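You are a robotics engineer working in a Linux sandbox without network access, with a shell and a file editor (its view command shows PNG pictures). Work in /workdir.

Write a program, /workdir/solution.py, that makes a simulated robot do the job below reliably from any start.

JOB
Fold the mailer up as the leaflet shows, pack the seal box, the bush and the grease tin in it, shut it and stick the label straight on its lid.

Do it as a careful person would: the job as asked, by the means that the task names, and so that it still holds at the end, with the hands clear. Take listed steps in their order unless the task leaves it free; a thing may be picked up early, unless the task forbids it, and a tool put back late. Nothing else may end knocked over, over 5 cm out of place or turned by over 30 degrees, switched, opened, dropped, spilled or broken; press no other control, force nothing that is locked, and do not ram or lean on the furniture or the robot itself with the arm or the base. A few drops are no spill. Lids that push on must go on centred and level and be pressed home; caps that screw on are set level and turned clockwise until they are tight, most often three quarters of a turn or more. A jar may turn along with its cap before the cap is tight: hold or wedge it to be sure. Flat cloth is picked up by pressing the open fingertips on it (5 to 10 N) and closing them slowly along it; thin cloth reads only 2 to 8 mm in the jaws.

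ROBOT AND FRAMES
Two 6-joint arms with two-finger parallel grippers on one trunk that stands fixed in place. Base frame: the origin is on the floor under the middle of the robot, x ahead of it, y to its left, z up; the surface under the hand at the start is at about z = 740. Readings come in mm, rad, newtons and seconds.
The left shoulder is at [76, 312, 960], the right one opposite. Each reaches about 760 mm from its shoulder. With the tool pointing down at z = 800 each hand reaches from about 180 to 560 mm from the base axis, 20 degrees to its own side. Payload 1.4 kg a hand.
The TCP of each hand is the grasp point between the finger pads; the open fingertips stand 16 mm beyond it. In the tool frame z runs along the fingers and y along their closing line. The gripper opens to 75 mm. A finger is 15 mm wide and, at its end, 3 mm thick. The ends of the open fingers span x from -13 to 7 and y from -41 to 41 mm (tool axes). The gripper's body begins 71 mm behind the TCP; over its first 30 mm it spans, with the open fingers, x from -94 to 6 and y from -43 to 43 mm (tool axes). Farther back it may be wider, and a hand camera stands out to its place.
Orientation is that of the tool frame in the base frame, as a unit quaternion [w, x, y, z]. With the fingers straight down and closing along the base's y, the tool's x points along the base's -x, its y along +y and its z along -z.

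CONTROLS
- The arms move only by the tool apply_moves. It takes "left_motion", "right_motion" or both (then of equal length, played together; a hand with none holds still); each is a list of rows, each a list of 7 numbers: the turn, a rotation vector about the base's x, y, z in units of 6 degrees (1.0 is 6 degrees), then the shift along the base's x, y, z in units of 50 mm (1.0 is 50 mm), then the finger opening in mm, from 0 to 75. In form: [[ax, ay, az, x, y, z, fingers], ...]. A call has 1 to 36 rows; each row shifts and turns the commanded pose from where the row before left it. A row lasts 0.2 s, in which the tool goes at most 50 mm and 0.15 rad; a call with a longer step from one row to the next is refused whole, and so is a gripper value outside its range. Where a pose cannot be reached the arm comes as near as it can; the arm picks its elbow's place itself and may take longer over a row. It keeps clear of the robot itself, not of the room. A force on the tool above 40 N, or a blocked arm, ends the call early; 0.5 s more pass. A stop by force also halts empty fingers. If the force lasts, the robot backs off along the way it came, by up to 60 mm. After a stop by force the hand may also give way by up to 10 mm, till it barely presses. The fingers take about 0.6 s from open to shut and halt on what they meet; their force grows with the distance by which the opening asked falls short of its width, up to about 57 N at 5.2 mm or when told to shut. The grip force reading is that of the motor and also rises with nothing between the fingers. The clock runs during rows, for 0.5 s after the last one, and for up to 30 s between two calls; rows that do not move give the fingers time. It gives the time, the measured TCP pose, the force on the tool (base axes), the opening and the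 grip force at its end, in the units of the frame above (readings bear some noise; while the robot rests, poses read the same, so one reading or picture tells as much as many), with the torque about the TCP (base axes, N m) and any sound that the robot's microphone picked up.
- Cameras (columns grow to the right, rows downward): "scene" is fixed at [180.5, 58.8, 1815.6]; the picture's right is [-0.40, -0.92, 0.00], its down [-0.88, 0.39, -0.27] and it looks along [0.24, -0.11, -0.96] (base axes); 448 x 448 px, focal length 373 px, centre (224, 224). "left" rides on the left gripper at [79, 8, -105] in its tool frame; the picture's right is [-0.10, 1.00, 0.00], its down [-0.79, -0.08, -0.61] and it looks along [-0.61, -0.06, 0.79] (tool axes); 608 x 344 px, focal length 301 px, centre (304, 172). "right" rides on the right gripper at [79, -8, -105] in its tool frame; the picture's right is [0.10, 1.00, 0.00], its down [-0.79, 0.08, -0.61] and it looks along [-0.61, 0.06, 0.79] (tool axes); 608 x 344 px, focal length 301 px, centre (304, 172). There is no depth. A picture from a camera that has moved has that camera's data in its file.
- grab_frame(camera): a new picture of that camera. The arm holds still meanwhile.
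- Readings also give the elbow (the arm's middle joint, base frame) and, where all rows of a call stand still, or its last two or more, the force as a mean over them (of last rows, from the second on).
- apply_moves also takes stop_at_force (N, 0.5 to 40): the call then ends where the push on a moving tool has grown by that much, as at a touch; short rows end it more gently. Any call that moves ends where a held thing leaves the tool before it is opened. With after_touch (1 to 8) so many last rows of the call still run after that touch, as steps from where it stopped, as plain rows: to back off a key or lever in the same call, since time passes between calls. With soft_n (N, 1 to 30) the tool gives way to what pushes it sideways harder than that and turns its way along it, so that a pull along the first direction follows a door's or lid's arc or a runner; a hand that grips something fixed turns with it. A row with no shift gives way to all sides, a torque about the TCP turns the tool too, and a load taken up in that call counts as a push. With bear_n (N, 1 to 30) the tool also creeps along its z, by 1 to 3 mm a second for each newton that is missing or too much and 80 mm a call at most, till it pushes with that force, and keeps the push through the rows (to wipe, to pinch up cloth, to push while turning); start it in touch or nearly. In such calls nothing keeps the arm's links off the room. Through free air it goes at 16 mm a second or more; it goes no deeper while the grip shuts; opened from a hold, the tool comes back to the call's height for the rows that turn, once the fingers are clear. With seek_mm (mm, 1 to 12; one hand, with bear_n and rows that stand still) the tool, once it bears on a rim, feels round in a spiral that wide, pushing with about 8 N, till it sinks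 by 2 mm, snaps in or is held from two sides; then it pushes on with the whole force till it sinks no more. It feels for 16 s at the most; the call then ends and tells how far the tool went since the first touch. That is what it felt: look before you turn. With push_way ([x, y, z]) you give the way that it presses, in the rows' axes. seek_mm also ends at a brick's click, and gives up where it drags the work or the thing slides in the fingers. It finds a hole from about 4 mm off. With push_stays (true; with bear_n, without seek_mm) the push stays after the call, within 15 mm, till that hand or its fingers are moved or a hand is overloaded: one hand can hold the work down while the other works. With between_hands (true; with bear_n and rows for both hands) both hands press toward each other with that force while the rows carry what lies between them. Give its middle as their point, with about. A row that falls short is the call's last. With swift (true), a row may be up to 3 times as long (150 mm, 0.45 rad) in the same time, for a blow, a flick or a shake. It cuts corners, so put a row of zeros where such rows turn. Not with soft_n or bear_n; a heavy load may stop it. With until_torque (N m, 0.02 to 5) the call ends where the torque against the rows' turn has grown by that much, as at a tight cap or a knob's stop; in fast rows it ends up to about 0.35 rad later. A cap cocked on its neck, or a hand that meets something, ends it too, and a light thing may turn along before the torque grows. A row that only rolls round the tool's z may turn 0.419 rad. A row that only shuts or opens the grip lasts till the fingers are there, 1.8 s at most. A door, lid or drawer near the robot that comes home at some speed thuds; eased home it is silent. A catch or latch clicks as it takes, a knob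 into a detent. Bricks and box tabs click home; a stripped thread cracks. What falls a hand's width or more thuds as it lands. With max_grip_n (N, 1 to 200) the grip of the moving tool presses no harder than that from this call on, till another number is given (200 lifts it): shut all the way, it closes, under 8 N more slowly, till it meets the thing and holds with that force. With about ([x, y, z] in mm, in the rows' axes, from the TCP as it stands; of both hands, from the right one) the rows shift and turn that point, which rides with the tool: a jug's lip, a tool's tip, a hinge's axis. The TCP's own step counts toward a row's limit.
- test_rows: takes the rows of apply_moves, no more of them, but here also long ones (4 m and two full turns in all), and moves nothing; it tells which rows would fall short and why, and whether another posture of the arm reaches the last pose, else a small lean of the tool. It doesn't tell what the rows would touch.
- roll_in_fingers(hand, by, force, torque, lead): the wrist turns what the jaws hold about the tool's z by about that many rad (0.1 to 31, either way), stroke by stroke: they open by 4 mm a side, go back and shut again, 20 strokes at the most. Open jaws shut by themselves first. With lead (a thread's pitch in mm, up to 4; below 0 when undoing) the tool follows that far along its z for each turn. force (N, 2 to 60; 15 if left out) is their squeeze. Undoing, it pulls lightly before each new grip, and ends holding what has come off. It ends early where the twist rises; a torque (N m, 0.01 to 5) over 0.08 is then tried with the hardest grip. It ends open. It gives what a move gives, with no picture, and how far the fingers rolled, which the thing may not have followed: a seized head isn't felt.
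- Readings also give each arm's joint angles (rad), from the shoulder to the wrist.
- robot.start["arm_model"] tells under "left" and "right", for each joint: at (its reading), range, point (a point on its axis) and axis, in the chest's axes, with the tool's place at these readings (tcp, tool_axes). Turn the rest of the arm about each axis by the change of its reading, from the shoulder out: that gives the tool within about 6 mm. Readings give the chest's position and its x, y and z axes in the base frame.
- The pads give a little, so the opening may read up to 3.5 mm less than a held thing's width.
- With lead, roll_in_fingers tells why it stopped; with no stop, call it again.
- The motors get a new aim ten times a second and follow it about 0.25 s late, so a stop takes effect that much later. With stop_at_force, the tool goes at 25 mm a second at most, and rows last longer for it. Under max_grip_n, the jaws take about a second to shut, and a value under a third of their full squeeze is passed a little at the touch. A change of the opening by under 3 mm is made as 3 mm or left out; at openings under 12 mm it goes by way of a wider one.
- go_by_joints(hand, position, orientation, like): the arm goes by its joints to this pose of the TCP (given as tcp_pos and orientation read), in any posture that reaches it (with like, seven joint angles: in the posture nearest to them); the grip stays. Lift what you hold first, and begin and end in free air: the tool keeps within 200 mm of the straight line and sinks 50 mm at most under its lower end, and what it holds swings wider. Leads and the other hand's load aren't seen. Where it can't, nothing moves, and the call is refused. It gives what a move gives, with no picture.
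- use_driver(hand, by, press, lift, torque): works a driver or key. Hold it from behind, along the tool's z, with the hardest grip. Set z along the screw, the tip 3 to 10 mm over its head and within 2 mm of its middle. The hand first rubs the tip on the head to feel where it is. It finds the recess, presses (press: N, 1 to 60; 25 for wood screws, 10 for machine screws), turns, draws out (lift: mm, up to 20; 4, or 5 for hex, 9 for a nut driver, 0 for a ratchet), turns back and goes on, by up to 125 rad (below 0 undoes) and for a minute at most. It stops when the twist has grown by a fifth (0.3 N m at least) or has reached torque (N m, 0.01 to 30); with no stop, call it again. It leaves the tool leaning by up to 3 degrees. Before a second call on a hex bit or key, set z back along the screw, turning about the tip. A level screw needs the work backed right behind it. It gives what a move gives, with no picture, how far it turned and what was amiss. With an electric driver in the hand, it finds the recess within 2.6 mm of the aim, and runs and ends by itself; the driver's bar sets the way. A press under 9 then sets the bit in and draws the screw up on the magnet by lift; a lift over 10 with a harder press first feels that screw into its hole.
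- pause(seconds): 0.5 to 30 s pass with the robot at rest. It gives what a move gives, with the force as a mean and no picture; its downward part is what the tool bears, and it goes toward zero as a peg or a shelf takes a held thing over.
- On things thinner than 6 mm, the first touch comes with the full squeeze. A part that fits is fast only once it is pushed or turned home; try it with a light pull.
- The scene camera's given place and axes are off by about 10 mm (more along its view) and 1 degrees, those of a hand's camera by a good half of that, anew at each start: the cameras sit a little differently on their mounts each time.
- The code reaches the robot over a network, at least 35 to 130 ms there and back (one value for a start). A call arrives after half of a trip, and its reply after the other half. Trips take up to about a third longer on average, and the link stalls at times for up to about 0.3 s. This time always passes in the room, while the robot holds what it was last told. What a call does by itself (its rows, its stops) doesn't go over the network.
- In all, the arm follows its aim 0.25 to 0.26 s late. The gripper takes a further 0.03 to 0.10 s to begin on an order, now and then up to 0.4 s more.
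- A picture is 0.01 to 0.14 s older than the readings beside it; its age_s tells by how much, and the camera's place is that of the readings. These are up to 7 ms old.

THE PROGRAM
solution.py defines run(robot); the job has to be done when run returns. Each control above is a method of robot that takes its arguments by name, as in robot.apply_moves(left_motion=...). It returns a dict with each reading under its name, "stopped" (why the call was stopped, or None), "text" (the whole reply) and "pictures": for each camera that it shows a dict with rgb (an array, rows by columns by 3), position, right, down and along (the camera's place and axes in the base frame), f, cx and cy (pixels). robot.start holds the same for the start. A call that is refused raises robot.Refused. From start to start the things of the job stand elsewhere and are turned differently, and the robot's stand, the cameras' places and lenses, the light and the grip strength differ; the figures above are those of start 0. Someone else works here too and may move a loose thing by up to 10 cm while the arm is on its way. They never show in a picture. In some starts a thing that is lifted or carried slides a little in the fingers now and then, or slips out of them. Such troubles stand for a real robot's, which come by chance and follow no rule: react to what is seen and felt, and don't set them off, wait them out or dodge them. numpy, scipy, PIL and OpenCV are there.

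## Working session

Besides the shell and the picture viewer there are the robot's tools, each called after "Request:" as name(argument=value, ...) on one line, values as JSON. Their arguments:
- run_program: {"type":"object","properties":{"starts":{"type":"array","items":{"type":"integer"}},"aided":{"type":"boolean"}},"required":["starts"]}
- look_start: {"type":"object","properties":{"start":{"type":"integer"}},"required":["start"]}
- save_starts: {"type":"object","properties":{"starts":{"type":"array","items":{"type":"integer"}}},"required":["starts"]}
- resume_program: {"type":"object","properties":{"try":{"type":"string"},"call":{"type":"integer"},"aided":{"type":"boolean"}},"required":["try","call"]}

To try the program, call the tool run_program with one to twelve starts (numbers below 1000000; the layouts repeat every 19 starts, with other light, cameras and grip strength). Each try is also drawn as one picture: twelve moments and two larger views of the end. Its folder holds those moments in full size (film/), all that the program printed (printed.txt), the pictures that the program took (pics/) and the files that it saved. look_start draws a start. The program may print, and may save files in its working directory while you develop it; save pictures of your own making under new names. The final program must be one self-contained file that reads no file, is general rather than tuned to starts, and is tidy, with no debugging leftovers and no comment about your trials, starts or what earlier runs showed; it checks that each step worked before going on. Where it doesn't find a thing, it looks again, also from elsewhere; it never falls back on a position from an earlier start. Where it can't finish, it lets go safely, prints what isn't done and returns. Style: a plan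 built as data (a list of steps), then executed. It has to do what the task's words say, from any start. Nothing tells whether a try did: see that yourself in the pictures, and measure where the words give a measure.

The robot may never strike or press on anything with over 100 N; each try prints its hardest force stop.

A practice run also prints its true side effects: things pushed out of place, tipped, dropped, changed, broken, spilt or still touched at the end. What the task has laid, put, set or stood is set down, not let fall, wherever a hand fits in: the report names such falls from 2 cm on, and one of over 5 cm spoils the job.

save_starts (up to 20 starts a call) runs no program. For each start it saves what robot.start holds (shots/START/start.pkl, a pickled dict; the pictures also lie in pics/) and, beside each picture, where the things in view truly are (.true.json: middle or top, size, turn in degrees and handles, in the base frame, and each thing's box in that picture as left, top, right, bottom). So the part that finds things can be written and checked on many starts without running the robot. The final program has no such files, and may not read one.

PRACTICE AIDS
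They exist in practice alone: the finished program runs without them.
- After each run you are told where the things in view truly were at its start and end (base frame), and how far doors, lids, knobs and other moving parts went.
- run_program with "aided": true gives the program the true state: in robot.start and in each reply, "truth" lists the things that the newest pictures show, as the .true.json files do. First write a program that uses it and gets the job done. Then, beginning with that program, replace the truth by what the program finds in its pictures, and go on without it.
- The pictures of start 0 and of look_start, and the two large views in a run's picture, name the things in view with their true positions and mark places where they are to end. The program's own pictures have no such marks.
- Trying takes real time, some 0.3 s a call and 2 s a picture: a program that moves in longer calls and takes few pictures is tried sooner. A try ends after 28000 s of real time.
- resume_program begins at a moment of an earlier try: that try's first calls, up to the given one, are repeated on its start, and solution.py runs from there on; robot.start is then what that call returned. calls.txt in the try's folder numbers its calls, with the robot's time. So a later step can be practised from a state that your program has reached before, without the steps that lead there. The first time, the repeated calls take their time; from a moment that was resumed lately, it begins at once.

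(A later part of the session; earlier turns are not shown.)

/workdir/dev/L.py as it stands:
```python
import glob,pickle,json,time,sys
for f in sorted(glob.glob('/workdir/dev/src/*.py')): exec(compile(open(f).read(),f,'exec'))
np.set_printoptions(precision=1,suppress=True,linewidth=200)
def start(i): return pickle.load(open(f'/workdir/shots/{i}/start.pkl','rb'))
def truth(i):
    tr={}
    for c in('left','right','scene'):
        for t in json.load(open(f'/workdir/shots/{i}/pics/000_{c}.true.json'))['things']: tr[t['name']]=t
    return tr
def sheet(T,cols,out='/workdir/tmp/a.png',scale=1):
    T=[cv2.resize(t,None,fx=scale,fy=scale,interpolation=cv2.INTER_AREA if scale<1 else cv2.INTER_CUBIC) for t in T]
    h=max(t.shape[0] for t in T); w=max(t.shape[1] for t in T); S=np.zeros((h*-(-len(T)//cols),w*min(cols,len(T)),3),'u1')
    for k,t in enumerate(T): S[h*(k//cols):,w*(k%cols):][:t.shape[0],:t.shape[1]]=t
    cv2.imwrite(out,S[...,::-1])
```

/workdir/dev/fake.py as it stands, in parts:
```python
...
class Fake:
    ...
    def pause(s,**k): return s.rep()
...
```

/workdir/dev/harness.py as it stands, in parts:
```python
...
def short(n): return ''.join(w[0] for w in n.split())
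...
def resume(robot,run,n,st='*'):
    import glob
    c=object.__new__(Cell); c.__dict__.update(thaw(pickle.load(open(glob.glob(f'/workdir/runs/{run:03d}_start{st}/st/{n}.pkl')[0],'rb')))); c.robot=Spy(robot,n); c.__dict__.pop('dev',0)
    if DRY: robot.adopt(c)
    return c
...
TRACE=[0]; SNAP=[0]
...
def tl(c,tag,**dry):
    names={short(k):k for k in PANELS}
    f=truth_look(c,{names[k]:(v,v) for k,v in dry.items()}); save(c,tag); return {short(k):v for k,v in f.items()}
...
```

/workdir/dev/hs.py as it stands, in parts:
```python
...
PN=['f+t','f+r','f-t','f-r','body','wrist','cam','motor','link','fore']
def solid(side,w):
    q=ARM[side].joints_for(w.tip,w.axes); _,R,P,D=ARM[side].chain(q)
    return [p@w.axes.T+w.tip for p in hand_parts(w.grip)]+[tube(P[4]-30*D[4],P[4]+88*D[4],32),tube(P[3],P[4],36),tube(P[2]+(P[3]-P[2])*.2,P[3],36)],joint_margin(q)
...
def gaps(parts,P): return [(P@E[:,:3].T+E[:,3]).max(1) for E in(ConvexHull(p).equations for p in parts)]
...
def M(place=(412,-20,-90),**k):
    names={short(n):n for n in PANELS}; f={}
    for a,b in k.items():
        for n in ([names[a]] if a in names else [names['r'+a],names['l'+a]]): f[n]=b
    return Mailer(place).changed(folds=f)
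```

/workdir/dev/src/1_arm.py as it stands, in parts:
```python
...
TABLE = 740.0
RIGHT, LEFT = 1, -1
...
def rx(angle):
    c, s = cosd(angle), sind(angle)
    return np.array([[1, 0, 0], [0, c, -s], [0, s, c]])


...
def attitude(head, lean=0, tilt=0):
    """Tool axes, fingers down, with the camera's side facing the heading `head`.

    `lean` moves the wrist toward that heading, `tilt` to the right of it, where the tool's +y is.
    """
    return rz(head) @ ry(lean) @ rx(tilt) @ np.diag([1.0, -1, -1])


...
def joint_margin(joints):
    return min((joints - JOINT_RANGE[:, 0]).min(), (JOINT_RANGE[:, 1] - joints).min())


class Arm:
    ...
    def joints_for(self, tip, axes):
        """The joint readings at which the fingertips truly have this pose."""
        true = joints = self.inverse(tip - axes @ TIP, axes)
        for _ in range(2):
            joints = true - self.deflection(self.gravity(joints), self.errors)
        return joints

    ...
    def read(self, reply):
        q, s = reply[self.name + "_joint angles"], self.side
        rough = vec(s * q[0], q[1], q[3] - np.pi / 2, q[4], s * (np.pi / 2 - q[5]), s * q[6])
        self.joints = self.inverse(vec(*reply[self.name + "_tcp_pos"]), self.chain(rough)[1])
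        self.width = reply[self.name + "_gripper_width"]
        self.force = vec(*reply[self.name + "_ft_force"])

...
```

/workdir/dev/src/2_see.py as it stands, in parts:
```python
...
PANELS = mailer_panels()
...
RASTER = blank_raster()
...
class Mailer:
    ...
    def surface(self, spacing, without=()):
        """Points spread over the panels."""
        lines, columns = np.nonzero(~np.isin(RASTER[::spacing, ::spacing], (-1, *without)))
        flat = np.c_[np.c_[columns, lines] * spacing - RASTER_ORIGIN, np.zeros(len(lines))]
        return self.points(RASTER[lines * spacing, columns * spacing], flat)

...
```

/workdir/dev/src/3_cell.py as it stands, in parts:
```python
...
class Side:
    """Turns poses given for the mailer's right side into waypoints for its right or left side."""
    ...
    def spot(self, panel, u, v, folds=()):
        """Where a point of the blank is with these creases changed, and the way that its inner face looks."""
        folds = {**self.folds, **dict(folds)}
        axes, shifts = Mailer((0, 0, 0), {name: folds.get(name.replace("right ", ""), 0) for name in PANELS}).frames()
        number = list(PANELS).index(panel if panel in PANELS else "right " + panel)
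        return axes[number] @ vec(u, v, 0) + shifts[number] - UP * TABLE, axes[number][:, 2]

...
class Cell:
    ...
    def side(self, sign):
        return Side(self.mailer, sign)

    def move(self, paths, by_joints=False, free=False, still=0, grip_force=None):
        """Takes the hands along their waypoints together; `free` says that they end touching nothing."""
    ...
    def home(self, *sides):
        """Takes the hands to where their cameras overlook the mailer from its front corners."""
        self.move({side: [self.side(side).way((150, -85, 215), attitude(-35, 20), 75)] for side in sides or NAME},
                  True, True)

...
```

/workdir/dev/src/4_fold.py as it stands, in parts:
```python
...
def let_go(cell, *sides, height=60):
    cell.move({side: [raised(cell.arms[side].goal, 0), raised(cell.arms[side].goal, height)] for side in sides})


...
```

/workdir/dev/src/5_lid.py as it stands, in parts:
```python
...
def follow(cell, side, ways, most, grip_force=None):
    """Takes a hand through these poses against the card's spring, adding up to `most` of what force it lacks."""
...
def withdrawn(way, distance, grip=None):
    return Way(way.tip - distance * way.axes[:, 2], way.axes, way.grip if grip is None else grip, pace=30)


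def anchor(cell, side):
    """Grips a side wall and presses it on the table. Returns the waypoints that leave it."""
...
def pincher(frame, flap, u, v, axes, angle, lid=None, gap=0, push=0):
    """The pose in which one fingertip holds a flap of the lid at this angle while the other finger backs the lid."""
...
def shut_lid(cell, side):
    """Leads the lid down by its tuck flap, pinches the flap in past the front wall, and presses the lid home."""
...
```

```bash
cd /workdir; cat dev/src/5_lid.py; echo ------; cat dev/harness.py; echo -----; cat dev/x5.py; echo ----; cat dev/fake.py; cat dev/last.sh; cat dev/mk.sh; cat dev/hs.py
```

```text
# ---------------------------------------------------------------- the lid

def follow(cell, side, ways, most, grip_force=None):
    """Takes a hand through these poses against the card's spring, adding up to `most` of what force it lacks."""
    extra = np.zeros(3)
    for way in ways:
        cell.move({side: [way._replace(load=way.load + np.r_[extra, 0, 0, 0])]}, grip_force=grip_force)
        extra = extra + 0.8 * cell.arms[side].lacking_force()
        extra *= min(1, most / (norm(extra) + 1e-9))


def withdrawn(way, distance, grip=None):
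    return Way(way.tip - distance * way.axes[:, 2], way.axes, way.grip if grip is None else grip, pace=30)


def anchor(cell, side):
    """Grips a side wall and presses it on the table. Returns the waypoints that leave it."""
    frame = cell.side(side)
    grasp = frame.way((87, -16, 44), attitude(-90, 50), 38, pace=15)
    above = frame.shifted(grasp, 0, -20, 55)
    cell.move({side: [above]}, True, True)
    cell.move({side: [grasp]})
    cell.move({side: [grasp._replace(grip=0)]}, still=5, grip_force=25)
    cell.move({side: [grasp._replace(grip=0, load=np.r_[-16 * UP, 0, 0, 0])]})
    return [grasp._replace(grip=0)] + [grasp] * 3 + [above]


def turn_over(cell, side, grasp, start, peak):
    """Grips a flap and turns it about its crease; `grasp` gives the hand's pose for an angle. Returns its rest."""
    rest = 0.5 * peak + 9
    cell.move({side: [withdrawn(grasp(start), 60, 50)]}, True, True)
    cell.move({side: [grasp(start)._replace(grip=50)]})
    cell.move({side: [grasp(start)]}, still=5, grip_force=30)
    follow(cell, side, [grasp(angle) for angle in np.linspace(start, peak, 6)[[1, 2, 3, 4, 5, 5]]], 3)
    dwell(cell, side, 2)
    cell.move({side: [grasp(angle) for angle in np.linspace(peak - 10, rest, 3)]})
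    cell.move({side: [grasp(rest)._replace(grip=40)] * 3 + [withdrawn(grasp(rest), 65, 40)]}, grip_force=200)
    return rest


def pincher(frame, flap, u, v, axes, angle, lid=None, gap=0, push=0):
    """The pose in which one fingertip holds a flap of the lid at this angle while the other finger backs the lid."""
    folds, across = {flap: angle, "lid": frame.folds["lid"] if lid is None else lid}, -axes[:, 1]
    point, inward = frame.spot(flap, u, v, folds)
    point = point - inward * (gap + CARD / 2 + 7 * abs(inward @ axes[:, 0]) + 3 * max(0, -inward @ across))
    corner, lid_inward = frame.spot("lid", min(u, 80), min(v, 218.3), folds)
    grip = max((corner - point) @ across, (corner - point) @ lid_inward / (across @ lid_inward))
    grip += CARD / 2 + gap / 2 + np.interp(angle, (85, 115), (10, 0))
    return frame.way(point, axes, np.clip(grip, 14, 75), 1, push * (inward - (inward @ across) * across), 10)


def crease_wing(cell, side, peak=156):
    frame = cell.side(side)
    start = frame.folds["lid wing"]

    def grasp(angle):
        point = frame.spot("lid wing", 106, 180, {"lid wing": angle})[0]
        return frame.way(point, rx(frame.folds["back wall"] + frame.folds["lid"] - 90) @ rz(-angle) @ attitude(0, 48), 0, pace=18)

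    def way(angle, **options):
        return pincher(frame, "lid wing", 115, 176, attitude(0, 58), angle, **options)

    leave = anchor(cell, -side)
    if start < 55:
        start = turn_over(cell, side, grasp, start, 112)
    entry, clear = way(start, gap=14), way(85, gap=10)
    cell.move({side: [withdrawn(entry, 30)]}, True, True)
    cell.move({side: [entry]})
    follow(cell, side, [way(angle, push=1.2) for angle in np.linspace(start + 10, peak, 6)], 5, 16)
    dwell(cell, side, 5)
    cell.move({side: [way(angle) for angle in np.linspace(peak - 8, 85, 5)] + [clear, withdrawn(clear, 40)]},
              grip_force=200)
    cell.move({-side: leave}, grip_force=200)


def crease_tuck(cell, side, peak=94):
    """Bends the tuck flap forward as far as the wrist goes, leaning the lid back to add to it."""
    frame = cell.side(side)
    start, upright = frame.folds["tuck flap"], 90 - frame.folds["back wall"]

    def grasp(angle):
        lid = np.interp(angle, (start, peak), (frame.folds["lid"], upright - 21))
        point = frame.spot("tuck flap", 30, 244, {"tuck flap": angle, "lid": lid})[0]
        return frame.way(point, rx(angle + lid - upright) @ attitude(0, 44), 0, pace=18)

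    leave = anchor(cell, -side)
    turn_over(cell, side, grasp, start, peak)
    cell.move({-side: leave}, grip_force=200)


def shut_lid(cell, side):
    """Leads the lid down by its tuck flap, pinches the flap in past the front wall, and presses the lid home."""
    frame = cell.side(side)
    lid, tuck = frame.folds["lid"], frame.folds["tuck flap"]

    def way(lid, tuck, **options):
        axes = attitude(0, 35, np.interp(tuck, (70, 120), (8, 28)))
        return pincher(frame, "tuck flap", 0, np.interp(tuck, (90, 120), (258, 250)), axes, tuck, lid, **options)

    def presser(lid, grip, push, tilt=6):
        point, inward = frame.spot("lid", 0, 185, {"lid": lid})
        return frame.way(point - 5 * inward, attitude(0, 35, tilt), grip, -1, push * inward, 6)

    entry = way(lid, tuck, gap=12)
    cell.move({side: [withdrawn(entry, 25)]}, True, True)
    cell.move({side: [entry]})
    half_shut = max(lid, 44)
    follow(cell, side, [way(angle, tuck + 3, push=0.6) for angle in np.linspace(lid, half_shut, 6)]
           + [way(half_shut + 6 * k, tuck + (120 - tuck) * k, push=0.6 + 2 * k) for k in np.linspace(0.15, 1, 6)]
           + [way(angle, 120, push=2.6) for angle in (56, 63, 70, 70)], 5, 16)
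    cell.move({side: [presser(70, 42, 2.5, 20), presser(72, 62, 3)]}, grip_force=200)
    cell.move({side: [presser(80, 62, 4), presser(91, 62, 6), presser(92, 62, 12)]}, still=15)
    let_go(cell, side)
------
# ---- dev harness
import os,sys,pickle,time
np.set_printoptions(precision=1,suppress=True,linewidth=200)
DRY='fake.py' in sys.argv[0]
LOG=open('log.txt','a') if os.path.exists('.link') else sys.stdout
def say(*a): print(*a,file=LOG,flush=True)
def short(n): return ''.join(w[0] for w in n.split())
class Spy:
    def __init__(s,robot,n=0): s.robot=robot; s.n=n; s.start=robot.start; s.Refused=robot.Refused; s.truth={}; s.last=robot.start
    def recent(s): return {k:t for k,t in s.truth.items() if s.n-t['n']<3}
    def __getattr__(s,k):
        def f(**kw):
            r=getattr(s.robot,k)(**kw); s.n+=1
            s.fresh={t['name']:dict(t,n=s.n) for t in r.get('truth') or []}; s.truth.update(s.fresh)
            if k!='grab_frame': s.last=r
            ex=[l for l in r.get('text','').split('\n') if l and not l.startswith(('left_','right_','t:','chest','left joints allow','right joints allow'))]
            if ex and k!='grab_frame': say('  !!',s.n,str(ex)[:230])
            return r
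        return f
_view,_scene=Cell.view,Cell.scene_view
def keep(cell,v,tag):
    if os.path.exists('.link'):
        os.makedirs('v',exist_ok=True); n=cell.robot.n
        pickle.dump(dict(v=v.__dict__,m=(cell.mailer.place,cell.mailer.folds),truth=cell.robot.fresh),open(f'v/{n:03d}.pkl','wb')); cv2.imwrite(f'v/{n:03d}_{tag}.png',v.rgb[...,::-1])
    return v
Cell.view=lambda c,s:keep(c,_view(c,s),NAME[s]); Cell.scene_view=lambda c:keep(c,_scene(c),'scene')
def freeze(o):
    if isinstance(o,Way): return ('Way',tuple(o))
    if type(o).__name__ in('Arm','Mailer','Table','View','Thing'): return ('obj',type(o).__name__,freeze(o.__dict__))
    if isinstance(o,dict): return {k:freeze(v) for k,v in o.items()}
    if isinstance(o,(list,tuple)): return ('seq',[freeze(v) for v in o])
    return o
def thaw(o):
    if isinstance(o,tuple):
        if o[0]=='Way': return Way(*o[1])
        if o[0]=='seq': return [thaw(v) for v in o[1]]
        x=object.__new__(globals()[o[1]]); x.__dict__.update(thaw(o[2])); return x
    return {k:thaw(v) for k,v in o.items()} if isinstance(o,dict) else o
def save(cell,tag=''):
    os.makedirs('st',exist_ok=True); cell.heard=''; pickle.dump(freeze({k:v for k,v in cell.__dict__.items() if k!='robot'}),open(f'st/{cell.robot.n}.pkl','wb')); cell.__dict__.pop('dev',0)
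    say(f'== call {cell.robot.n} t={cell.robot.last["t"]:.0f}',tag)
def resume(robot,run,n,st='*'):
    import glob
    c=object.__new__(Cell); c.__dict__.update(thaw(pickle.load(open(glob.glob(f'/workdir/runs/{run:03d}_start{st}/st/{n}.pkl')[0],'rb')))); c.robot=Spy(robot,n); c.__dict__.pop('dev',0)
    if DRY: robot.adopt(c)
    return c
def now(cell,*names):
    T=cell.robot.fresh; return {short(k[7:]):round(t['now']) for k,t in T.items() if 'now' in t and (k[7:] in names if names else abs(t['now'])>1.5)}
def show(cell,side,tag=''):
    a=cell.arms[side]; M=cell.mailer.axes.T; t,R=a.pose()
    say('  ',cell.robot.n,tag,a.name[0],'at',(M@(a.goal.tip-cell.mailer.origin)).round().astype(int),'err',M@(t-a.goal.tip),'F',M@a.force,'cmd',M@a.goal.load[:3],'w',round(a.width),now(cell))
def compare(cell):
    m=cell.robot.truth.get('mailer')
    if m: say('  ',cell.robot.n,'pose',cell.mailer.place,'-truth',cell.mailer.place-(*m['centre'][:2],m['yaw']),{short(k):(round(a),round(cell.robot.recent().get('mailer '+k,{}).get('now',-99))) for k,a in cell.mailer.folds.items() if abs(a)>3 or abs(cell.robot.recent().get('mailer '+k,{}).get('now',0))>3})

_look=Cell.look
def sync(cell):
    if DRY: return
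    cell.scene_view(); T=cell.robot.recent(); m=T['mailer']; p=vec(*m['centre'][:2],m['yaw'])
    if not hasattr(cell,'off'): cell.off=cell.mailer.place-p
    cell.mailer=Mailer(p+cell.off,{k:T.get('mailer '+k,{}).get('now',a) for k,a in cell.mailer.folds.items()})
    say('  ',cell.robot.n,'at',p,{short(k):round(a) for k,a in cell.mailer.folds.items() if abs(a)>1.5})
def truth_look(cell,ranges=None,span=None):
    cell.home()
    if DRY: cell.mailer=cell.mailer.changed(folds={k:(a+b)/2 for k,(a,b) in (ranges or {}).items()}); return cell.mailer.folds
    for s in NAME: cell.view(s)
    sync(cell); return cell.mailer.folds
def stepwise(cell,side,ways,n,tag=''):
    for k in range(0,len(ways),n): _move(cell,{side:ways[k:k+n]}); show(cell,side,tag)
_move=Cell.move
TRACE=[0]; SNAP=[0]
def traced(cell,paths,*a,**k):
    if DRY: return _move(cell,paths,*a,**k)
    if TRACE[0] and len(paths)==1 and len(list(paths.values())[0])>8:
        (s,w),=paths.items(); return stepwise(cell,s,w,TRACE[0])
    _move(cell,paths,*a,**k)
    if TRACE[0]:
        for s in paths:
            if cell.arms[s].goal.load.any():
                show(cell,s)
                if SNAP[0]: cell.view(s)
Cell.move=traced

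_aim=Cell.aim
def loud_aim(cell,side,*a):
    if DRY: return cell.side(side)
    f=_aim(cell,side,*a); say('   aim',NAME[side][0],cell.mailer.axes.T@(f.origin-cell.mailer.origin),turn_of(f.turn@cell.side(side).turn.T)[2].round(1)); return f
Cell.aim=loud_aim

def both_look(cell,ranges=None,span=(30,30,10)):
    if DRY: return truth_look(cell,ranges)
    f=_look(cell,ranges,span); cell.scene_view(); compare(cell); return f

def guard(f):
    def run(robot):
        try: f(robot)
        except Exception:
            if DRY: raise
            import traceback; say(*traceback.format_exc().split('\n')[-4:])
    return run
Cell.look=both_look

def rng(a,b,d): return (d,d) if DRY else (a,b)
def peek(c,s,tag=''): c.view(s); show(c,s,tag)
def tl(c,tag,**dry):
    names={short(k):k for k in PANELS}
    f=truth_look(c,{names[k]:(v,v) for k,v in dry.items()}); save(c,tag); return {short(k):v for k,v in f.items()}
def where(c,s,tag=''):
    c.view(s); m=c.robot.fresh.get('mailer')
    if m: p=vec(*m['centre'][:2],m['yaw'])+getattr(c,'off',0)-c.mailer.place; say('  ',c.robot.n,tag,'shift',(c.mailer.axes.T@np.r_[p[:2],0])[:2],round(p[2]),'z',m['centre'][2],'tilt',m['tilt'],now(c,*[k for k in PANELS if 'wall' in k]))
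WHERE=[0]
def traced2(cell,paths,*a,**k):
    traced(cell,paths,*a,**k)
    if WHERE[0] and not DRY: where(cell,WHERE[0],''.join(NAME[s][0] for s in paths))
Cell.move=traced2
-----
@guard
def run(robot):
    c=resume(robot,57,468,5)
    TRACE[0]=99; SNAP[0]=1; shut_lid(c,RIGHT); f=tl(c,'shut',l=90); c.robot.pause(seconds=20); tl(c,'later')
----
"""dry run of solution.py against an ideal robot: reach, row limits, clearances"""
import sys,json
exec(compile(open('/workdir/solution.py').read(),'solution.py','exec'))
from scipy.spatial.transform import Rotation as Rot
class Refused(Exception): pass
class Fake:
    Refused=Refused
    def __init__(s,i):
        s.start=pickle.load(open(f'/workdir/shots/{i}/start.pkl','rb')); s.tr={}
        for c in('left','right','scene'):
            for t in json.load(open(f'/workdir/shots/{i}/pics/000_{c}.true.json'))['things']: s.tr[t['name']]=t
        s.k={g:Arm(g,s.start) for g in NAME}; s.p={g:a.sent for g,a in s.k.items()}; s.w={g:75 for g in NAME}; s.t=0
    def adopt(s,c): s.p={g:a.sent for g,a in c.arms.items()}
    def rep(s):
        r=dict(s.start); r['text']=''; r['truth']=[]; r['stopped']=None; r['t']=s.t
        for g,(p,R) in s.p.items():
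            a=s.k[g].inverse(p,R); h=NAME[g]; r[h+'_tcp_pos']=p; r[h+'_joint angles']=[g*a[0],a[1],0,a[2]+np.pi/2,a[3],np.pi/2-g*a[4],g*a[5]]; r[h+'_gripper_width']=s.w[g]
        return r
    mg=200
    def apply_moves(s,**k):
        s.mg=k.get('max_grip_n',s.mg)
        for g,h in NAME.items():
            for r in k.get(h+'_motion',[]):
                r=np.array(r); assert norm(r[3:6])<=1 and norm(r[:3])*6<=8.59 and 0<=r[6]<=75,r
                s.p[g]=(s.p[g][0]+r[3:6]*50,rotation(r[:3]*6)@s.p[g][1]); s.w[g]=max(r[6],70 if s.mg==10 else 0)
        s.t+=.5+.2*max(len(v) for n,v in k.items() if 'motion' in n); return s.rep()
    def pause(s,**k): return s.rep()
    def grab_frame(s,camera): return dict(pictures=s.start['pictures'],truth=[])
os.makedirs('/tmp/fake',exist_ok=True); os.chdir('/tmp/fake')
if os.path.exists('/workdir/dev/dry.py'): exec(open('/workdir/dev/dry.py').read())
for i in (eval(sys.argv[1]) if not sys.argv[1].isdigit() else [int(sys.argv[1])]):
    FAKE=Fake(i); print('--',i); run(FAKE)
print('dry ok')
#!/bin/bash
cd /workdir; R=$(ls -d runs/* | tail -1); echo $R $(date +%T); cat $R/log.txt | cut -c1-260 | sed -e "s/\(.lfe\|.rfe\|.lbe\|.rbe\|.low\|.row\|.liw\|.riw\|.lwt\|.rwt\).: [0-9]*,* */${KEEP:+&}/g" -e 's/  */ /g' -e "s/'//g; s/, llw: 1[01]//; s/llw: 1[01], //" | tail -n ${N:-200}; ls $R/v/*.png >/dev/null 2>&1 && python3 dev/sheet.py -c ${1:-4} -s ${2:-0.6} -r $(ls $R/v/*.png | tail -n ${3:-16})
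#!/bin/bash
cd /workdir; cat dev/src/*.py ${1:+dev/harness.py} "$@" > solution.py; python3 -m py_compile solution.py
"""clearance of whole hands (with wrist links) against the mailer, the slab and the other hand"""
exec(open('/workdir/dev/rc.py').read())
from multiprocessing import Pool
def tube(a,b,r):
    d=unit(b-a); x=unit(np.cross(d,(.3,.5,.8))); y=np.cross(d,x); return np.array([e+r*(x*cosd(k)+y*sind(k)) for e in(a,b) for k in range(0,360,45)])
PN=['f+t','f+r','f-t','f-r','body','wrist','cam','motor','link','fore']
def solid(side,w):
    q=ARM[side].joints_for(w.tip,w.axes); _,R,P,D=ARM[side].chain(q)
    return [p@w.axes.T+w.tip for p in hand_parts(w.grip)]+[tube(P[4]-30*D[4],P[4]+88*D[4],32),tube(P[3],P[4],36),tube(P[2]+(P[3]-P[2])*.2,P[3],36)],joint_margin(q)
def dense(parts): return np.concatenate([(p[:,None]+(p-p[:,None])*k)[np.triu_indices(len(p))].reshape(-1,3) for p in parts for k in(.25,.5,.75)])
def gaps(parts,P): return [(P@E[:,:3].T+E[:,3]).max(1) for E in(ConvexHull(p).equations for p in parts)]
def clearance(side,w,P,others=None,near=14,contact=None):
    S,m=solid(side,w); far=norm(P-(w.tip if contact is None else contact)); out=[]
    for n,d in zip(PN,gaps(S,P)): out.append(((d-1.3+np.maximum(0,45-far)*.3)[far>near].min()*(1.6 if n[0]=='f' and n!='fore' else 1),n))
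    H=np.concatenate(S); out.append((np.maximum(H[:,0]-150,np.maximum(H[:,2]-893,840-H[:,2])).min(),'slab'))
    out.append((H[norm(H-w.tip)>60][:,2].min()-TABLE-3,'table'))
    if others is not None: out+=[(d.min(),'hand '+n) for n,d in zip(PN,gaps(S,others))]
    c=min(out); return round(c[0]),c[1],round(m,2)
def M(place=(412,-20,-90),**k):
    names={short(n):n for n in PANELS}; f={}
    for a,b in k.items():
        for n in ([names[a]] if a in names else [names['r'+a],names['l'+a]]): f[n]=b
    return Mailer(place).changed(folds=f)
```

```bash
cd /workdir; cat dev/rc.py | head -30; cat dev/dry.py 2>/dev/null | head -40; cat > tmp/z1.py <<'E'
exec(open('/workdir/dev/hs.py').read())
for place in [(412,-20,-90),(380,-20,-90),(440,-20,-90),(412,30,-90),(412,-70,-90),(412,-20,-105),(412,-20,-75)]:
  print(place)
  for lean in (40,50,60,70):
    out=[]
    for psi,t in ((0,-35),(0,-25),(0,-15),(0,0),(30,0),(70,38),(70,10)):
        m=M(place,fw=90,bw=90,fe=90,be=90,ow=90,wt=82,iw=98,lw=92,l=psi,tf=120)
        f=Side(m,RIGHT); w=pincher(f,'tuck flap',25,250,rx(t)@attitude(0,lean),120,psi)
        out.append(round(joint_margin(ARM[RIGHT].joints_for(w.tip,w.axes)),2))
    print('  ',lean,out)
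E
dev/mk.sh; python3 tmp/z1.py
```

```text
exec(open('/workdir/dev/L.py').read())
S0=start(5); ARM={s:Arm(s,S0) for s in NAME}
def marg(point,axes,X=380,Y=0,side=RIGHT,grip=0,finger=0):
    w=Side(Mailer((X,Y,-90)),side).way(point,axes,grip,finger); q=ARM[side].joints_for(w.tip,w.axes); m=np.minimum(q-JOINT_RANGE[:,0],JOINT_RANGE[:,1]-q); P=hand_points(w)
    return f'{m.min():.2f}/{m.argmin()}'+('S' if np.maximum(P[:,0]-150,np.maximum(P[:,2]-893,840-P[:,2])).min()<15 else '')
from scipy.spatial import ConvexHull
def short(n): return ''.join(w[0] for w in n.split())
PN=['f+t','f+r','f-t','f-r','body','wrist','cam']
def clear(point,axes,grip=0,finger=0,folds={},lim=8,side=RIGHT):
    m=Mailer((380,0,-90)).changed(folds=folds); w=Side(m,side).way(point,axes,grip,finger); P=m.surface(3); lab=RASTER[::3,::3][RASTER[::3,::3]>=0]; out=[]
    for n,part in zip(PN,hand_parts(grip)):
        part=part@w.axes.T+w.tip; E=ConvexHull(part).equations; d=(P@E[:,:3].T+E[:,3]).max(1)-1.3
        for k in set(lab[d<lim]): out.append(f'{n}:{short(list(PANELS)[k])} {d[lab==k].min():.0f}')
        if part[:,2].min()-TABLE<lim: out.append(f'{n}:T {part[:,2].min()-TABLE:.0f}')
    return ', '.join(out)
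_EQ={}
def eqs(g):
    if g not in _EQ: _EQ[g]=[np.unique(ConvexHull(p).equations.round(4),axis=0) for p in hand_parts(g)]
    return _EQ[g]
def seg(P,a,b):
    t=np.clip((P-a)@(b-a)/((b-a)@(b-a)),0,1); return norm(P-a-t[:,None]*(b-a))
PL=((400,30),(380,-30),(380,60))
def score(point,A,grip,finger,P,near=14,places=PL):
    """clearance (mm, by part) of everything but the finger's end, least joint margin, low extent in u"""
    tip=vec(*point)-A[:,1]*finger*grip/2; L=(P-tip)@A; far=norm(P-point); d=[]
    for n,E in zip(PN,eqs(grip)):
        x=(L@E[:,:3].T+E[:,3]).max(1)-1.3
        d.append(((x+np.maximum(0,(45-far)*.25))[far>near].min()*(2 if n[0]=='f' else 1),n))
    H=np.concatenate(hand_parts(grip))@A.T+tip; d.append((H[np.r_[norm(H-tip)>60]][:,2].min()-3,'T')); mm=9
    for X,Y in places:
def search_place(m,*a):
    t=FAKE.tr['mailer']; return Mailer((*t['centre'][:2],t['yaw']))
def locate_camera(m,v): return np.eye(6)
def locate_fingers(a,v): return np.zeros((0,3)),np.zeros((0,2)),np.zeros((0,2))
from scipy.spatial import ConvexHull
def _inside(parts,P,m=0):
    d=np.full(len(P),1e9)
    for part in parts:
        E=ConvexHull(part).equations; d=np.minimum(d,(P@E[:,:3].T+E[:,3]).max(1))
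    return d
def _dense(parts): return np.concatenate([(p[:,None]+(p-p[:,None])*k).reshape(-1,3) for p in parts for k in(0,.25,.5)])
def tube(a,b,r):
    d=unit(b-a); x=unit(np.cross(d,(.3,.5,.8))); y=np.cross(d,x); return np.array([e+r*(x*cosd(k)+y*sind(k)) for e in(a,b) for k in range(0,360,60)])
def links(arm,q):
    _,R,P,D=arm.chain(q); o=D[4]*np.sign(D[4]@(P[4]-P[2])+1e-9) if 0 else D[4]
    return [tube(P[4]-30*o,P[4]+88*o,32),tube(P[3],P[4],36),tube(P[2]+(P[3]-P[2])*.2,P[3],36)]
_mv=_move
def _move(cell,paths,by_joints=False,*a,**k):
    import inspect
    who=[f for f in inspect.stack() if f.function not in('_move','traced','<module>')][:2]; who='/'.join(f'{f.function}:{f.lineno}' for f in who)
    S={s:cell.arms[s].sample(w,by_joints) for s,w in paths.items()}; n=max(map(len,S.values())); surf=cell.mailer.surface(6); lab=RASTER[::6,::6][RASTER[::6,::6]>=0]; names=list(PANELS); out={}
    def note(k,v,lim,i):
        if v<lim and v<out.get(k,(1e9,))[0]: out[k]=(round(float(v),2 if 'joint' in k else None),f'{i+1}/{n}')
    for i in range(n):
        H={}
        for s,a_ in cell.arms.items():
            q,g,_=S[s][min(i,len(S[s])-1)] if s in S else (a_.aim,a_.goal.grip,0); t,R=a_.pose(q); H[s]=[p@R.T+t for p in hand_parts(g)]+links(a_,q)
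            if s not in S: continue
            h=NAME[s][0]; m=np.minimum(q-JOINT_RANGE[:,0],JOINT_RANGE[:,1]-q); note(f'{h} joint{m.argmin()}',m.min(),.06,i); P=_dense(H[s])
            note(h+' table',P[:,2].min()-TABLE,-1.5,i); note(h+' slab',np.maximum(P[:,0]-150,np.maximum(P[:,2]-893,840-P[:,2])).min(),12,i)
            for tag,parts,lim in(('finger',H[s][:4],-1),('body',H[s][4:],6)):
                d=_inside(parts,surf); note(f'{h} {tag} {short(names[lab[d.argmin()]])}',d.min(),lim,i)
        PN=['f+t','f+r','f-t','f-r','body','wrist','cam','motor','link','fore']
        d=[(_inside([p],_dense(H[-g])).min(),NAME[g][0]+PN[k]) for g in NAME for k,p in enumerate(H[g])]; note('hands '+min(d)[1],min(d)[0],15,i)
    if out: print('  ',who,out)
    _mv(cell,paths,by_joints,*a,**k)
(412, -20, -90)
   40 [np.float64(-0.36), np.float64(-0.01), np.float64(0.34), np.float64(0.75), np.float64(0.92), np.float64(0.49), np.float64(0.97)]
   50 [np.float64(-0.14), np.float64(0.25), np.float64(0.53), np.float64(0.73), np.float64(0.74), np.float64(0.44), np.float64(0.82)]
   60 [np.float64(0.21), np.float64(0.43), np.float64(0.48), np.float64(0.55), np.float64(0.57), np.float64(0.42), np.float64(0.64)]
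   70 [np.float64(0.24), np.float64(0.28), np.float64(0.32), np.float64(0.39), np.float64(0.4), np.float64(0.35), np.float64(0.45)]
(380, -20, -90)
   40 [np.float64(-0.14), np.float64(0.2), np.float64(0.47), np.float64(0.83), np.float64(0.93), np.float64(0.39), np.float64(0.83)]
   50 [np.float64(0.12), np.float64(0.4), np.float64(0.64), np.float64(0.74), np.float64(0.76), np.float64(0.32), np.float64(0.74)]
   60 [np.float64(0.38), np.float64(0.43), np.float64(0.48), np.float64(0.57), np.float64(0.58), np.float64(0.3), np.float64(0.66)]
   70 [np.float64(0.24), np.float64(0.29), np.float64(0.33), np.float64(0.4), np.float64(0.42), np.float64(0.21), np.float64(0.48)]
(440, -20, -90)
   40 [np.float64(-0.36), np.float64(-0.22), np.float64(0.19), np.float64(0.66), np.float64(0.88), np.float64(0.59), np.float64(0.99)]
   50 [np.float64(-0.29), np.float64(0.04), np.float64(0.41), np.float64(0.72), np.float64(0.73), np.float64(0.54), np.float64(0.81)]
   60 [np.float64(-0.04), np.float64(0.34), np.float64(0.47), np.float64(0.55), np.float64(0.56), np.float64(0.53), np.float64(0.62)]
   70 [np.float64(0.24), np.float64(0.28), np.float64(0.32), np.float64(0.38), np.float64(0.39), np.float64(0.46), np.float64(0.44)]
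(412, 30, -90)
   40 [np.float64(-0.25), np.float64(-0.11), np.float64(0.37), np.float64(0.78), np.float64(0.96), np.float64(0.63), np.float64(1.07)]
   50 [np.float64(-0.13), np.float64(0.35), np.float64(0.63), np.float64(0.78), np.float64(0.8), np.float64(0.56), np.float64(0.9)]
   60 [np.float64(0.38), np.float64(0.44), np.float64(0.51), np.float64(0.61), np.float64(0.64), np.float64(0.52), np.float64(0.72)]
   70 [np.float64(0.26), np.float64(0.32), np.float64(0.38), np.float64(0.46), np.float64(0.49), np.float64(0.31), np.float64(0.56)]
(412, -70, -90)
   40 [np.float64(-0.45), np.float64(-0.04), np.float64(0.28), np.float64(0.68), np.float64(0.88), np.float64(0.39), np.float64(0.89)]
   50 [np.float64(-0.24), np.float64(0.12), np.float64(0.4), np.float64(0.69), np.float64(0.7), np.float64(0.35), np.float64(0.75)]
   60 [np.float64(-0.02), np.float64(0.27), np.float64(0.46), np.float64(0.51), np.float64(0.52), np.float64(0.36), np.float64(0.56)]
   70 [np.float64(0.17), np.float64(0.28), np.float64(0.3), np.float64(0.33), np.float64(0.33), np.float64(0.41), np.float64(0.36)]
(412, -20, -105)
   40 [np.float64(0.26), np.float64(0.51), np.float64(0.72), np.float64(1.01), np.float64(1.05), np.float64(0.52), np.float64(0.85)]
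   50 [np.float64(0.52), np.float64(0.61), np.float64(0.71), np.float64(0.87), np.float64(0.91), np.float64(0.41), np.float64(0.72)]
   60 [np.float64(0.41), np.float64(0.5), np.float64(0.58), np.float64(0.72), np.float64(0.77), np.float64(0.32), np.float64(0.61)]
   70 [np.float64(0.34), np.float64(0.41), np.float64(0.48), np.float64(0.59), np.float64(0.64), np.float64(0.04), np.float64(0.52)]
(412, -20, -75)
   40 [np.float64(-0.53), np.float64(-0.4), np.float64(-0.26), np.float64(0.42), np.float64(0.64), np.float64(0.56), np.float64(0.72)]
   50 [np.float64(-0.53), np.float64(-0.39), np.float64(-0.06), np.float64(0.47), np.float64(0.65), np.float64(0.58), np.float64(0.66)]
   60 [np.float64(-0.53), np.float64(-0.39), np.float64(0.02), np.float64(0.48), np.float64(0.49), np.float64(0.52), np.float64(0.49)]
   70 [np.float64(-0.55), np.float64(-0.36), np.float64(0.05), np.float64(0.31), np.float64(0.31), np.float64(0.31), np.float64(0.31)]
```

```bash
cd /workdir; python3 - <<'E'
p='dev/src/5_lid.py'; s=open(p).read()
i=s.index('def shut_lid')
s=s[:i]+'''def shut_lid(cell, side, bend=128):
    """Pinches the tuck flap against the lid, leads it in behind the front wall, and presses the lid home."""
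    frame = cell.side(side)
    start, upright = frame.folds["tuck flap"], 90 - frame.folds["back wall"]

    def axes(roll):
        return rx(roll) @ attitude(0, 58)

    def way(lid, tuck, **options):
        roll = lid - upright - np.interp(tuck, (60, 110), (10, 26)) - np.interp(lid, (0, 30), (0, 6))
        return pincher(frame, "tuck flap", 15, 252, axes(roll), tuck, lid, **options)

    def presser(lid, grip, push, roll=6):
        point, inward = frame.spot("lid", 15, 183, {"lid": lid})
        return frame.way(point - 5.5 * inward, axes(roll), grip, -1, push * inward, 6)

    leave = anchor(cell, -side)
    entry = way(frame.folds["lid"], start, gap=14)
    cell.move({side: [withdrawn(entry, 50)]}, True, True)
    cell.move({side: [entry]})
    follow(cell, side, [way(upright, tuck, push=0.07 * (min(tuck, 110) - start)) for tuck in np.linspace(start, bend, 8)], 4, 25)
    cell.move({side: [way(upright, bend)]})
    cell.move({-side: leave}, grip_force=200)
    follow(cell, side, [way(lid, bend) for lid in (15, 30, 42, 52, 60, 66, 71, 71)], 3, 25)
    cell.move({side: [presser(71, 44, 2.5, 24), presser(73, 62, 3)]}, grip_force=200)
    cell.move({side: [presser(80, 62, 4), presser(91, 62, 6), presser(92, 62, 12)]}, still=15)
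    let_go(cell, side)
'''
s=s.replace('''    grip = max((corner - point) @ across, (corner - point) @ lid_inward / (across @ lid_inward))
''','''    grip = max((corner - point) @ across,
               ((corner - point) @ lid_inward - 7 * abs(lid_inward @ axes[:, 0])) / (across @ lid_inward))
''')
open(p,'w').write(s)
E
cat > dev/x5.py <<'E'
@guard
def run(robot):
    c=resume(robot,57,468,5)
    TRACE[0]=99; SNAP[0]=1; shut_lid(c,RIGHT); f=tl(c,'shut',l=90); c.robot.pause(seconds=20); tl(c,'later')
E
dev/mk.sh dev/x5.py; python3 dev/fake.py 5 | cut -c1-220
cat > tmp/z2.py <<'E'
exec(open('/workdir/dev/hs.py').read())
for psi,th in ((0,51),(0,75),(0,90),(0,110),(0,128),(30,128),(60,128),(71,128)):
    m=M(fw=90,bw=90,fe=90,be=90,ow=90,wt=82,iw=98,lw=92,l=psi,tf=th)
    f=Side(m,RIGHT); roll=psi-np.interp(th,(60,110),(10,26))-np.interp(psi,(0,30),(0,6)); w=pincher(f,'tuck flap',15,252,rx(roll)@attitude(0,58),th,psi)
    S,mg=solid(RIGHT,w); P=m.surface(2); lab=RASTER[::2,::2][RASTER[::2,::2]>=0]
    print(psi,th,round(w.grip),round(mg,2),[(n,short(list(PANELS)[lab[d.argmin()]]),round(d.min()-1.3,1)) for n,d in zip(PN,gaps(S,P)) if d.min()<15])
E
python3 tmp/z2.py
```

```text
-- 5
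   traced2:1379/anchor:1171 {'l finger low': (-3, '1/1')}
   traced2:1379/anchor:1172 {'l finger low': (-3, '6/6')}
   traced2:1379/follow:1155 {'r finger tf': (-3, '2/2')}
   traced2:1379/follow:1155 {'r finger tf': (-3, '2/2')}
   traced2:1379/follow:1155 {'r finger tf': (-6, '2/2')}
   traced2:1379/follow:1155 {'r finger tf': (-5, '1/2')}
   traced2:1379/follow:1155 {'r finger tf': (-7, '1/1')}
   traced2:1379/follow:1155 {'r finger tf': (-8, '1/1'), 'r body tf': (4, '1/1')}
   traced2:1379/shut_lid:1261 {'r finger tf': (-8, '1/1'), 'r body tf': (4, '1/1')}
   traced2:1379/shut_lid:1262 {'l finger low': (-3, '6/11')}
   traced2:1379/follow:1155 {'r finger tf': (-9, '3/4'), 'r body tf': (-5, '4/4')}
   traced2:1379/follow:1155 {'r finger l': (-8, '1/4'), 'r body tf': (-12, '4/4'), 'r finger tf': (-8, '2/4')}
   traced2:1379/follow:1155 {'r finger tf': (-9, '1/4'), 'r body tf': (-14, '3/4')}
   traced2:1379/follow:1155 {'r finger tf': (-1, '1/4'), 'r body tf': (-5, '1/4'), 'r finger rlw': (-1, '2/4'), 'r body rlw': (2, '3/4')}
   traced2:1379/follow:1155 {'r finger rlw': (-1, '1/3'), 'r body rlw': (3, '3/3')}
   traced2:1379/follow:1155 {'r body rlw': (5, '1/2')}
   traced2:1379/shut_lid:1264 {'r body rlw': (-1, '17/17')}
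   traced2:1379/shut_lid:1265 {'r body rlw': (0, '1/8')}
   traced2:1379/let_go:843 {'r body rlw': (3, '6/7')}
== call 496 t=44 shut
== call 498 t=45 later
dry ok
0 51 37 0.54 [('f+t', 'tf', np.float64(-0.2)), ('f+r', 'tf', np.float64(6.1)), ('f-t', 'tf', np.float64(11.5))]
0 75 45 0.51 [('f+t', 'tf', np.float64(-0.0)), ('f+r', 'tf', np.float64(11.0)), ('f-t', 'l', np.float64(7.4)), ('f-r', 'tf', np.float64(11.1))]
0 90 48 0.49 [('f+t', 'tf', np.float64(-0.0)), ('f+r', 'tf', np.float64(8.5)), ('f-t', 'l', np.float64(5.4)), ('f-r', 'l', np.float64(9.1))]
0 110 43 0.44 [('f+t', 'tf', np.float64(-0.2)), ('f+r', 'tf', np.float64(6.0)), ('f-t', 'l', np.float64(0.7)), ('f-r', 'l', np.float64(5.3)), ('body', 'l', np.float64(8.0))]
0 128 36 0.46 [('f+t', 'tf', np.float64(-0.1)), ('f+r', 'tf', np.float64(4.4)), ('f-t', 'l', np.float64(0.0)), ('f-r', 'l', np.float64(4.4)), ('body', 'l', np.float64(2.1))]
30 128 39 0.6 [('f+t', 'tf', np.float64(-0.2)), ('f+r', 'tf', np.float64(3.8)), ('f-t', 'l', np.float64(-0.1)), ('f-r', 'l', np.float64(4.7)), ('body', 'l', np.float64(0.5))]
60 128 39 0.59 [('f+t', 'tf', np.float64(-0.2)), ('f+r', 'tf', np.float64(3.8)), ('f-t', 'l', np.float64(-0.1)), ('f-r', 'l', np.float64(4.7)), ('body', 'l', np.float64(0.5))]
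71 128 39 0.46 [('f+t', 'tf', np.float64(-0.2)), ('f+r', 'fw', np.float64(2.5)), ('f-t', 'l', np.float64(-0.1)), ('f-r', 'l', np.float64(4.7)), ('body', 'l', np.float64(0.5))]
```

```bash
cd /workdir; cat > tmp/z2.py <<'E'
exec(open('/workdir/dev/hs.py').read())
for lean in (50,58):
 for u in (35,50):
  print('lean',lean,'u',u)
  for psi,th,roll in ((0,90,-19),(0,128,-24),(30,128,0),(60,128,28),(71,128,36),(71,128,30)):
    m=M(fw=90,bw=90,fe=90,be=90,ow=90,wt=82,iw=98,lw=92,l=psi,tf=th)
    f=Side(m,RIGHT); w=pincher(f,'tuck flap',u,252,rx(roll)@attitude(0,lean),th,psi)
    S,mg=solid(RIGHT,w); P=m.surface(2); lab=RASTER[::2,::2][RASTER[::2,::2]>=0]; o=[]
    for n,d in zip(PN,gaps(S,P)):
        for k in set(lab[d<11]):
            nm=short(list(PANELS)[k])
            if not(n[0]=='f' and nm in('tf','l')): o.append(f'{n}:{nm} {d[lab==k].min()-1.3:.0f}')
    print('  ',psi,th,roll,round(w.grip),round(mg,2),o,round(np.concatenate(S)[:,2].min()-TABLE))
E
python3 tmp/z2.py
```

```text
lean 50 u 35
   0 90 -19 47 0.33 [] 151
   0 128 -24 35 0.27 ['f-r:rlw 9'] 127
   30 128 0 37 0.73 [] 116
   60 128 28 38 0.59 [] 73
   71 128 36 40 0.47 ['f+t:fw 5', 'f+r:fw 5', 'f+r:rlw 9'] 56
   71 128 30 43 0.55 ['f+t:fw 6', 'f+r:fw 6', 'f+r:rlw 7'] 56
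lean 50 u 50
   0 90 -19 47 0.29 [] 151
   0 128 -24 35 0.23 ['f+t:rlw 5', 'f+r:rlw 5', 'f-t:rlw 6', 'f-r:rlw 6'] 127
   30 128 0 37 0.72 ['f+t:rlw 5', 'f+r:rlw 5', 'f-t:rlw 7', 'f-r:rlw 7'] 116
   60 128 28 38 0.57 ['f+t:rlw 5', 'f+r:rlw 5', 'f-t:rlw 7', 'f-r:rlw 7'] 73
   71 128 36 40 0.44 ['f+t:fw 5', 'f+t:rlw 4', 'f+t:rwt 9', 'f+t:riw 9', 'f+r:fw 5', 'f+r:rlw 4', 'f+r:rwt 9', 'f+r:riw 9', 'f-t:rlw 7', 'f-r:rlw 7'] 56
   71 128 30 43 0.53 ['f+t:fw 6', 'f+t:rlw 3', 'f+t:rwt 9', 'f+r:fw 6', 'f+r:rlw 3', 'f+r:rwt 9', 'f-t:rlw 8', 'f-r:rlw 8'] 56
lean 58 u 35
   0 90 -19 47 0.49 [] 139
   0 128 -24 36 0.44 ['f+r:rlw 9', 'f-r:rlw 8'] 114
   30 128 0 38 0.59 ['f+r:rlw 8', 'f-r:rlw 9'] 102
   60 128 28 39 0.56 ['f+r:rlw 7', 'f-r:rlw 9'] 61
   71 128 36 40 0.46 ['f+t:fw 4', 'f+r:fw 3', 'f+r:rlw 7'] 46
   71 128 30 44 0.53 ['f+t:fw 5', 'f+r:fw 5', 'f+r:rlw 5'] 46
lean 58 u 50
   0 90 -19 47 0.44 [] 139
   0 128 -24 36 0.38 ['f+t:rlw 4', 'f+r:rlw 4', 'f-t:rlw 4', 'f-r:rlw 4'] 114
   30 128 0 38 0.57 ['f+t:rlw 4', 'f+r:rlw 4', 'f-t:rlw 6', 'f-r:rlw 6'] 102
   60 128 28 39 0.54 ['f+t:rlw 3', 'f+r:rlw 3', 'f-t:rlw 6', 'f-r:rlw 6'] 61
   71 128 36 40 0.44 ['f+t:fw 4', 'f+t:rfe 7', 'f+t:rlw 3', 'f+t:row 8', 'f+t:rwt 4', 'f+t:riw 5', 'f+r:fw 3', 'f+r:rfe 7', 'f+r:rlw 3', 'f+r:row 6', 'f+r:rwt 4', 'f+r:riw 5', 'f-t:rlw 6', 'f-r:rlw 6'] 46
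   71 128 30 44 0.51 ['f+t:fw 5', 'f+t:rfe 8', 'f+t:rlw 2', 'f+t:row 9', 'f+t:rwt 5', 'f+t:riw 6', 'f+r:fw 5', 'f+r:rfe 8', 'f+r:rlw 2', 'f+r:row 7', 'f+r:rwt 5', 'f+r:riw 6', 'f-t:rlw 7', 'f-r:rlw 7'] 46
```

```bash
cd /workdir; sed -i 's/return rx(roll) @ attitude(0, 58)/return rx(roll) @ attitude(0, 53)/; s/pincher(frame, "tuck flap", 15, 252/pincher(frame, "tuck flap", 33, 252/; s/frame.spot("lid", 15, 183/frame.spot("lid", 33, 183/; s/(15, 30, 42, 52, 60, 66, 71, 71)/(15, 30, 42, 52, 60, 66, 70, 70)/' dev/src/5_lid.py; dev/mk.sh dev/x5.py; python3 dev/fake.py 5 | grep -v "finger\|body" | cut -c1-220
```

```text
-- 5
== call 496 t=44 shut
== call 498 t=44 later
dry ok
```

Request:
resume_program(try="057_start5", call=468, aided=true)

```text
start 5: the program ran to its end; ended at 916 s after 49 calls; force stops 0; side effects: none; picture: runs/059_start5/film.png
truly, at the start (base frame, mm): mailer middle [440.0, -51.0, 741.0], turned -91.0 degrees; seal box middle [476.0, 268.0, 748.0], turned -32.0 degrees; mailer inside top [444.0, -51.0, 743.0], turned -91.0 degrees; bush middle [608.0, 206.0, 749.0], turned 171.0 degrees; grease tin middle [608.0, 294.0, 749.0], turned -75.0 degrees; label middle [626.0, -426.0, 815.0], turned -94.0 degrees; mailer front wall middle [357.0, -50.0, 741.0], turned to 0.0 degrees (shut 90.0, open 0.0); mailer right front ear middle [357.0, -161.0, 741.0], turned to -0.0 degrees (shut 90.0, open 0.0); mailer left front ear middle [359.0, 61.0, 741.0], turned to -0.0 degrees (shut 90.0, open 0.0); mailer right outer wall middle [439.0, -171.0, 741.0], turned to -0.0 degrees (shut 90.0, open 0.0); mailer right wall top middle [438.0, -204.0, 741.0], turned to 0.0 degrees (shut 90.0, open 0.0); mailer left outer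 wall middle [441.0, 70.0, 741.0], turned to -0.0 degrees (shut 90.0, open 0.0); mailer right inner wall middle [438.0, -236.0, 741.0], turned to 0.0 degrees (shut 90.0, open 0.0); mailer left wall top middle [442.0, 103.0, 741.0], turned to 0.0 degrees (shut 90.0, open 0.0); mailer back wall middle [524.0, -51.0, 741.0], turned to -0.0 degrees (shut 90.0, open 0.0); mailer right back ear middle [521.0, -163.0, 741.0], turned to 0.0 degrees (shut 90.0, open 0.0)
truly, at the end (base frame, mm): mailer middle [377.0, 28.0, 741.0], turned -169.0 degrees; mailer inside top [377.0, 24.0, 743.0], turned -169.0 degrees; bush middle [608.0, 206.0, 749.0], turned 171.0 degrees; grease tin middle [608.0, 294.0, 749.0], turned -75.0 degrees; label middle [626.0, -426.0, 815.0], turned -94.0 degrees; mailer tuck flap middle [382.0, 4.0, 923.0], turned to 39.9 degrees (shut 90.0, open 0.0); mailer lid middle [386.0, -19.0, 853.0], turned to 4.2 degrees (shut 90.0, open 0.0); mailer right lid wing middle [305.0, -13.0, 851.0], turned to 93.1 degrees (shut 90.0, open 0.0); mailer left lid wing middle [460.0, 18.0, 851.0], turned to 90.9 degrees (shut 90.0, open 0.0); mailer front wall middle [366.0, 81.0, 771.0], turned to 89.6 degrees (shut 90.0, open 0.0); mailer left wall top middle [463.0, 46.0, 801.0], turned to 83.3 degrees (shut 90.0, open 0.0); mailer right wall top middle [291.0, 11.0, 801.0], turned to 79.7 degrees (shut 90.0, open 0.0); mailer back wall middle [387.0, -24.0, 771.0], turned to 91.0 degrees (shut 90.0, open 0.0); mailer left inner wall middle [459.0, 45.0, 772.0], turned to 96.0 degrees (shut 90.0, open 0.0); mailer right back ear middle [297.0, -18.0, 769.0], turned to 89.5 degrees (shut 90.0, open 0.0); mailer left outer wall middle [466.0, 46.0, 771.0],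 turned to 89.6 degrees (shut 90.0, open 0.0)
truly, parts that move: mailer front wall turns from 90 (shut) to 0 (open) degrees: 0 at the start, 0 to 89.6 on the way, 89.6 at the end; mailer right front ear turns from 90 (shut) to 0 (open) degrees: -0 at the start, -0 to -0 on the way, -0 at the end; mailer left front ear turns from 90 (shut) to 0 (open) degrees: -0 at the start, -0 to 89.5 on the way, 89.5 at the end; mailer right outer wall turns from 90 (shut) to 0 (open) degrees: -0 at the start, -0 to 89.6 on the way, 89.6 at the end; mailer right wall top turns from 90 (shut) to 0 (open) degrees: 0 at the start, 0 to 79.8 on the way, 79.7 at the end; mailer left outer wall turns from 90 (shut) to 0 (open) degrees: -0 at the start, -0 to 90 on the way, 89.6 at the end; mailer right inner wall turns from 90 (shut) to 0 (open) degrees: 0 at the start, 0 to 99.5 on the way, 99.5 at the end; mailer left wall top turns from 90 (shut) to 0 (open) degrees: 0 at the start, 0 to 83.4 on the way, 83.3 at the end
```

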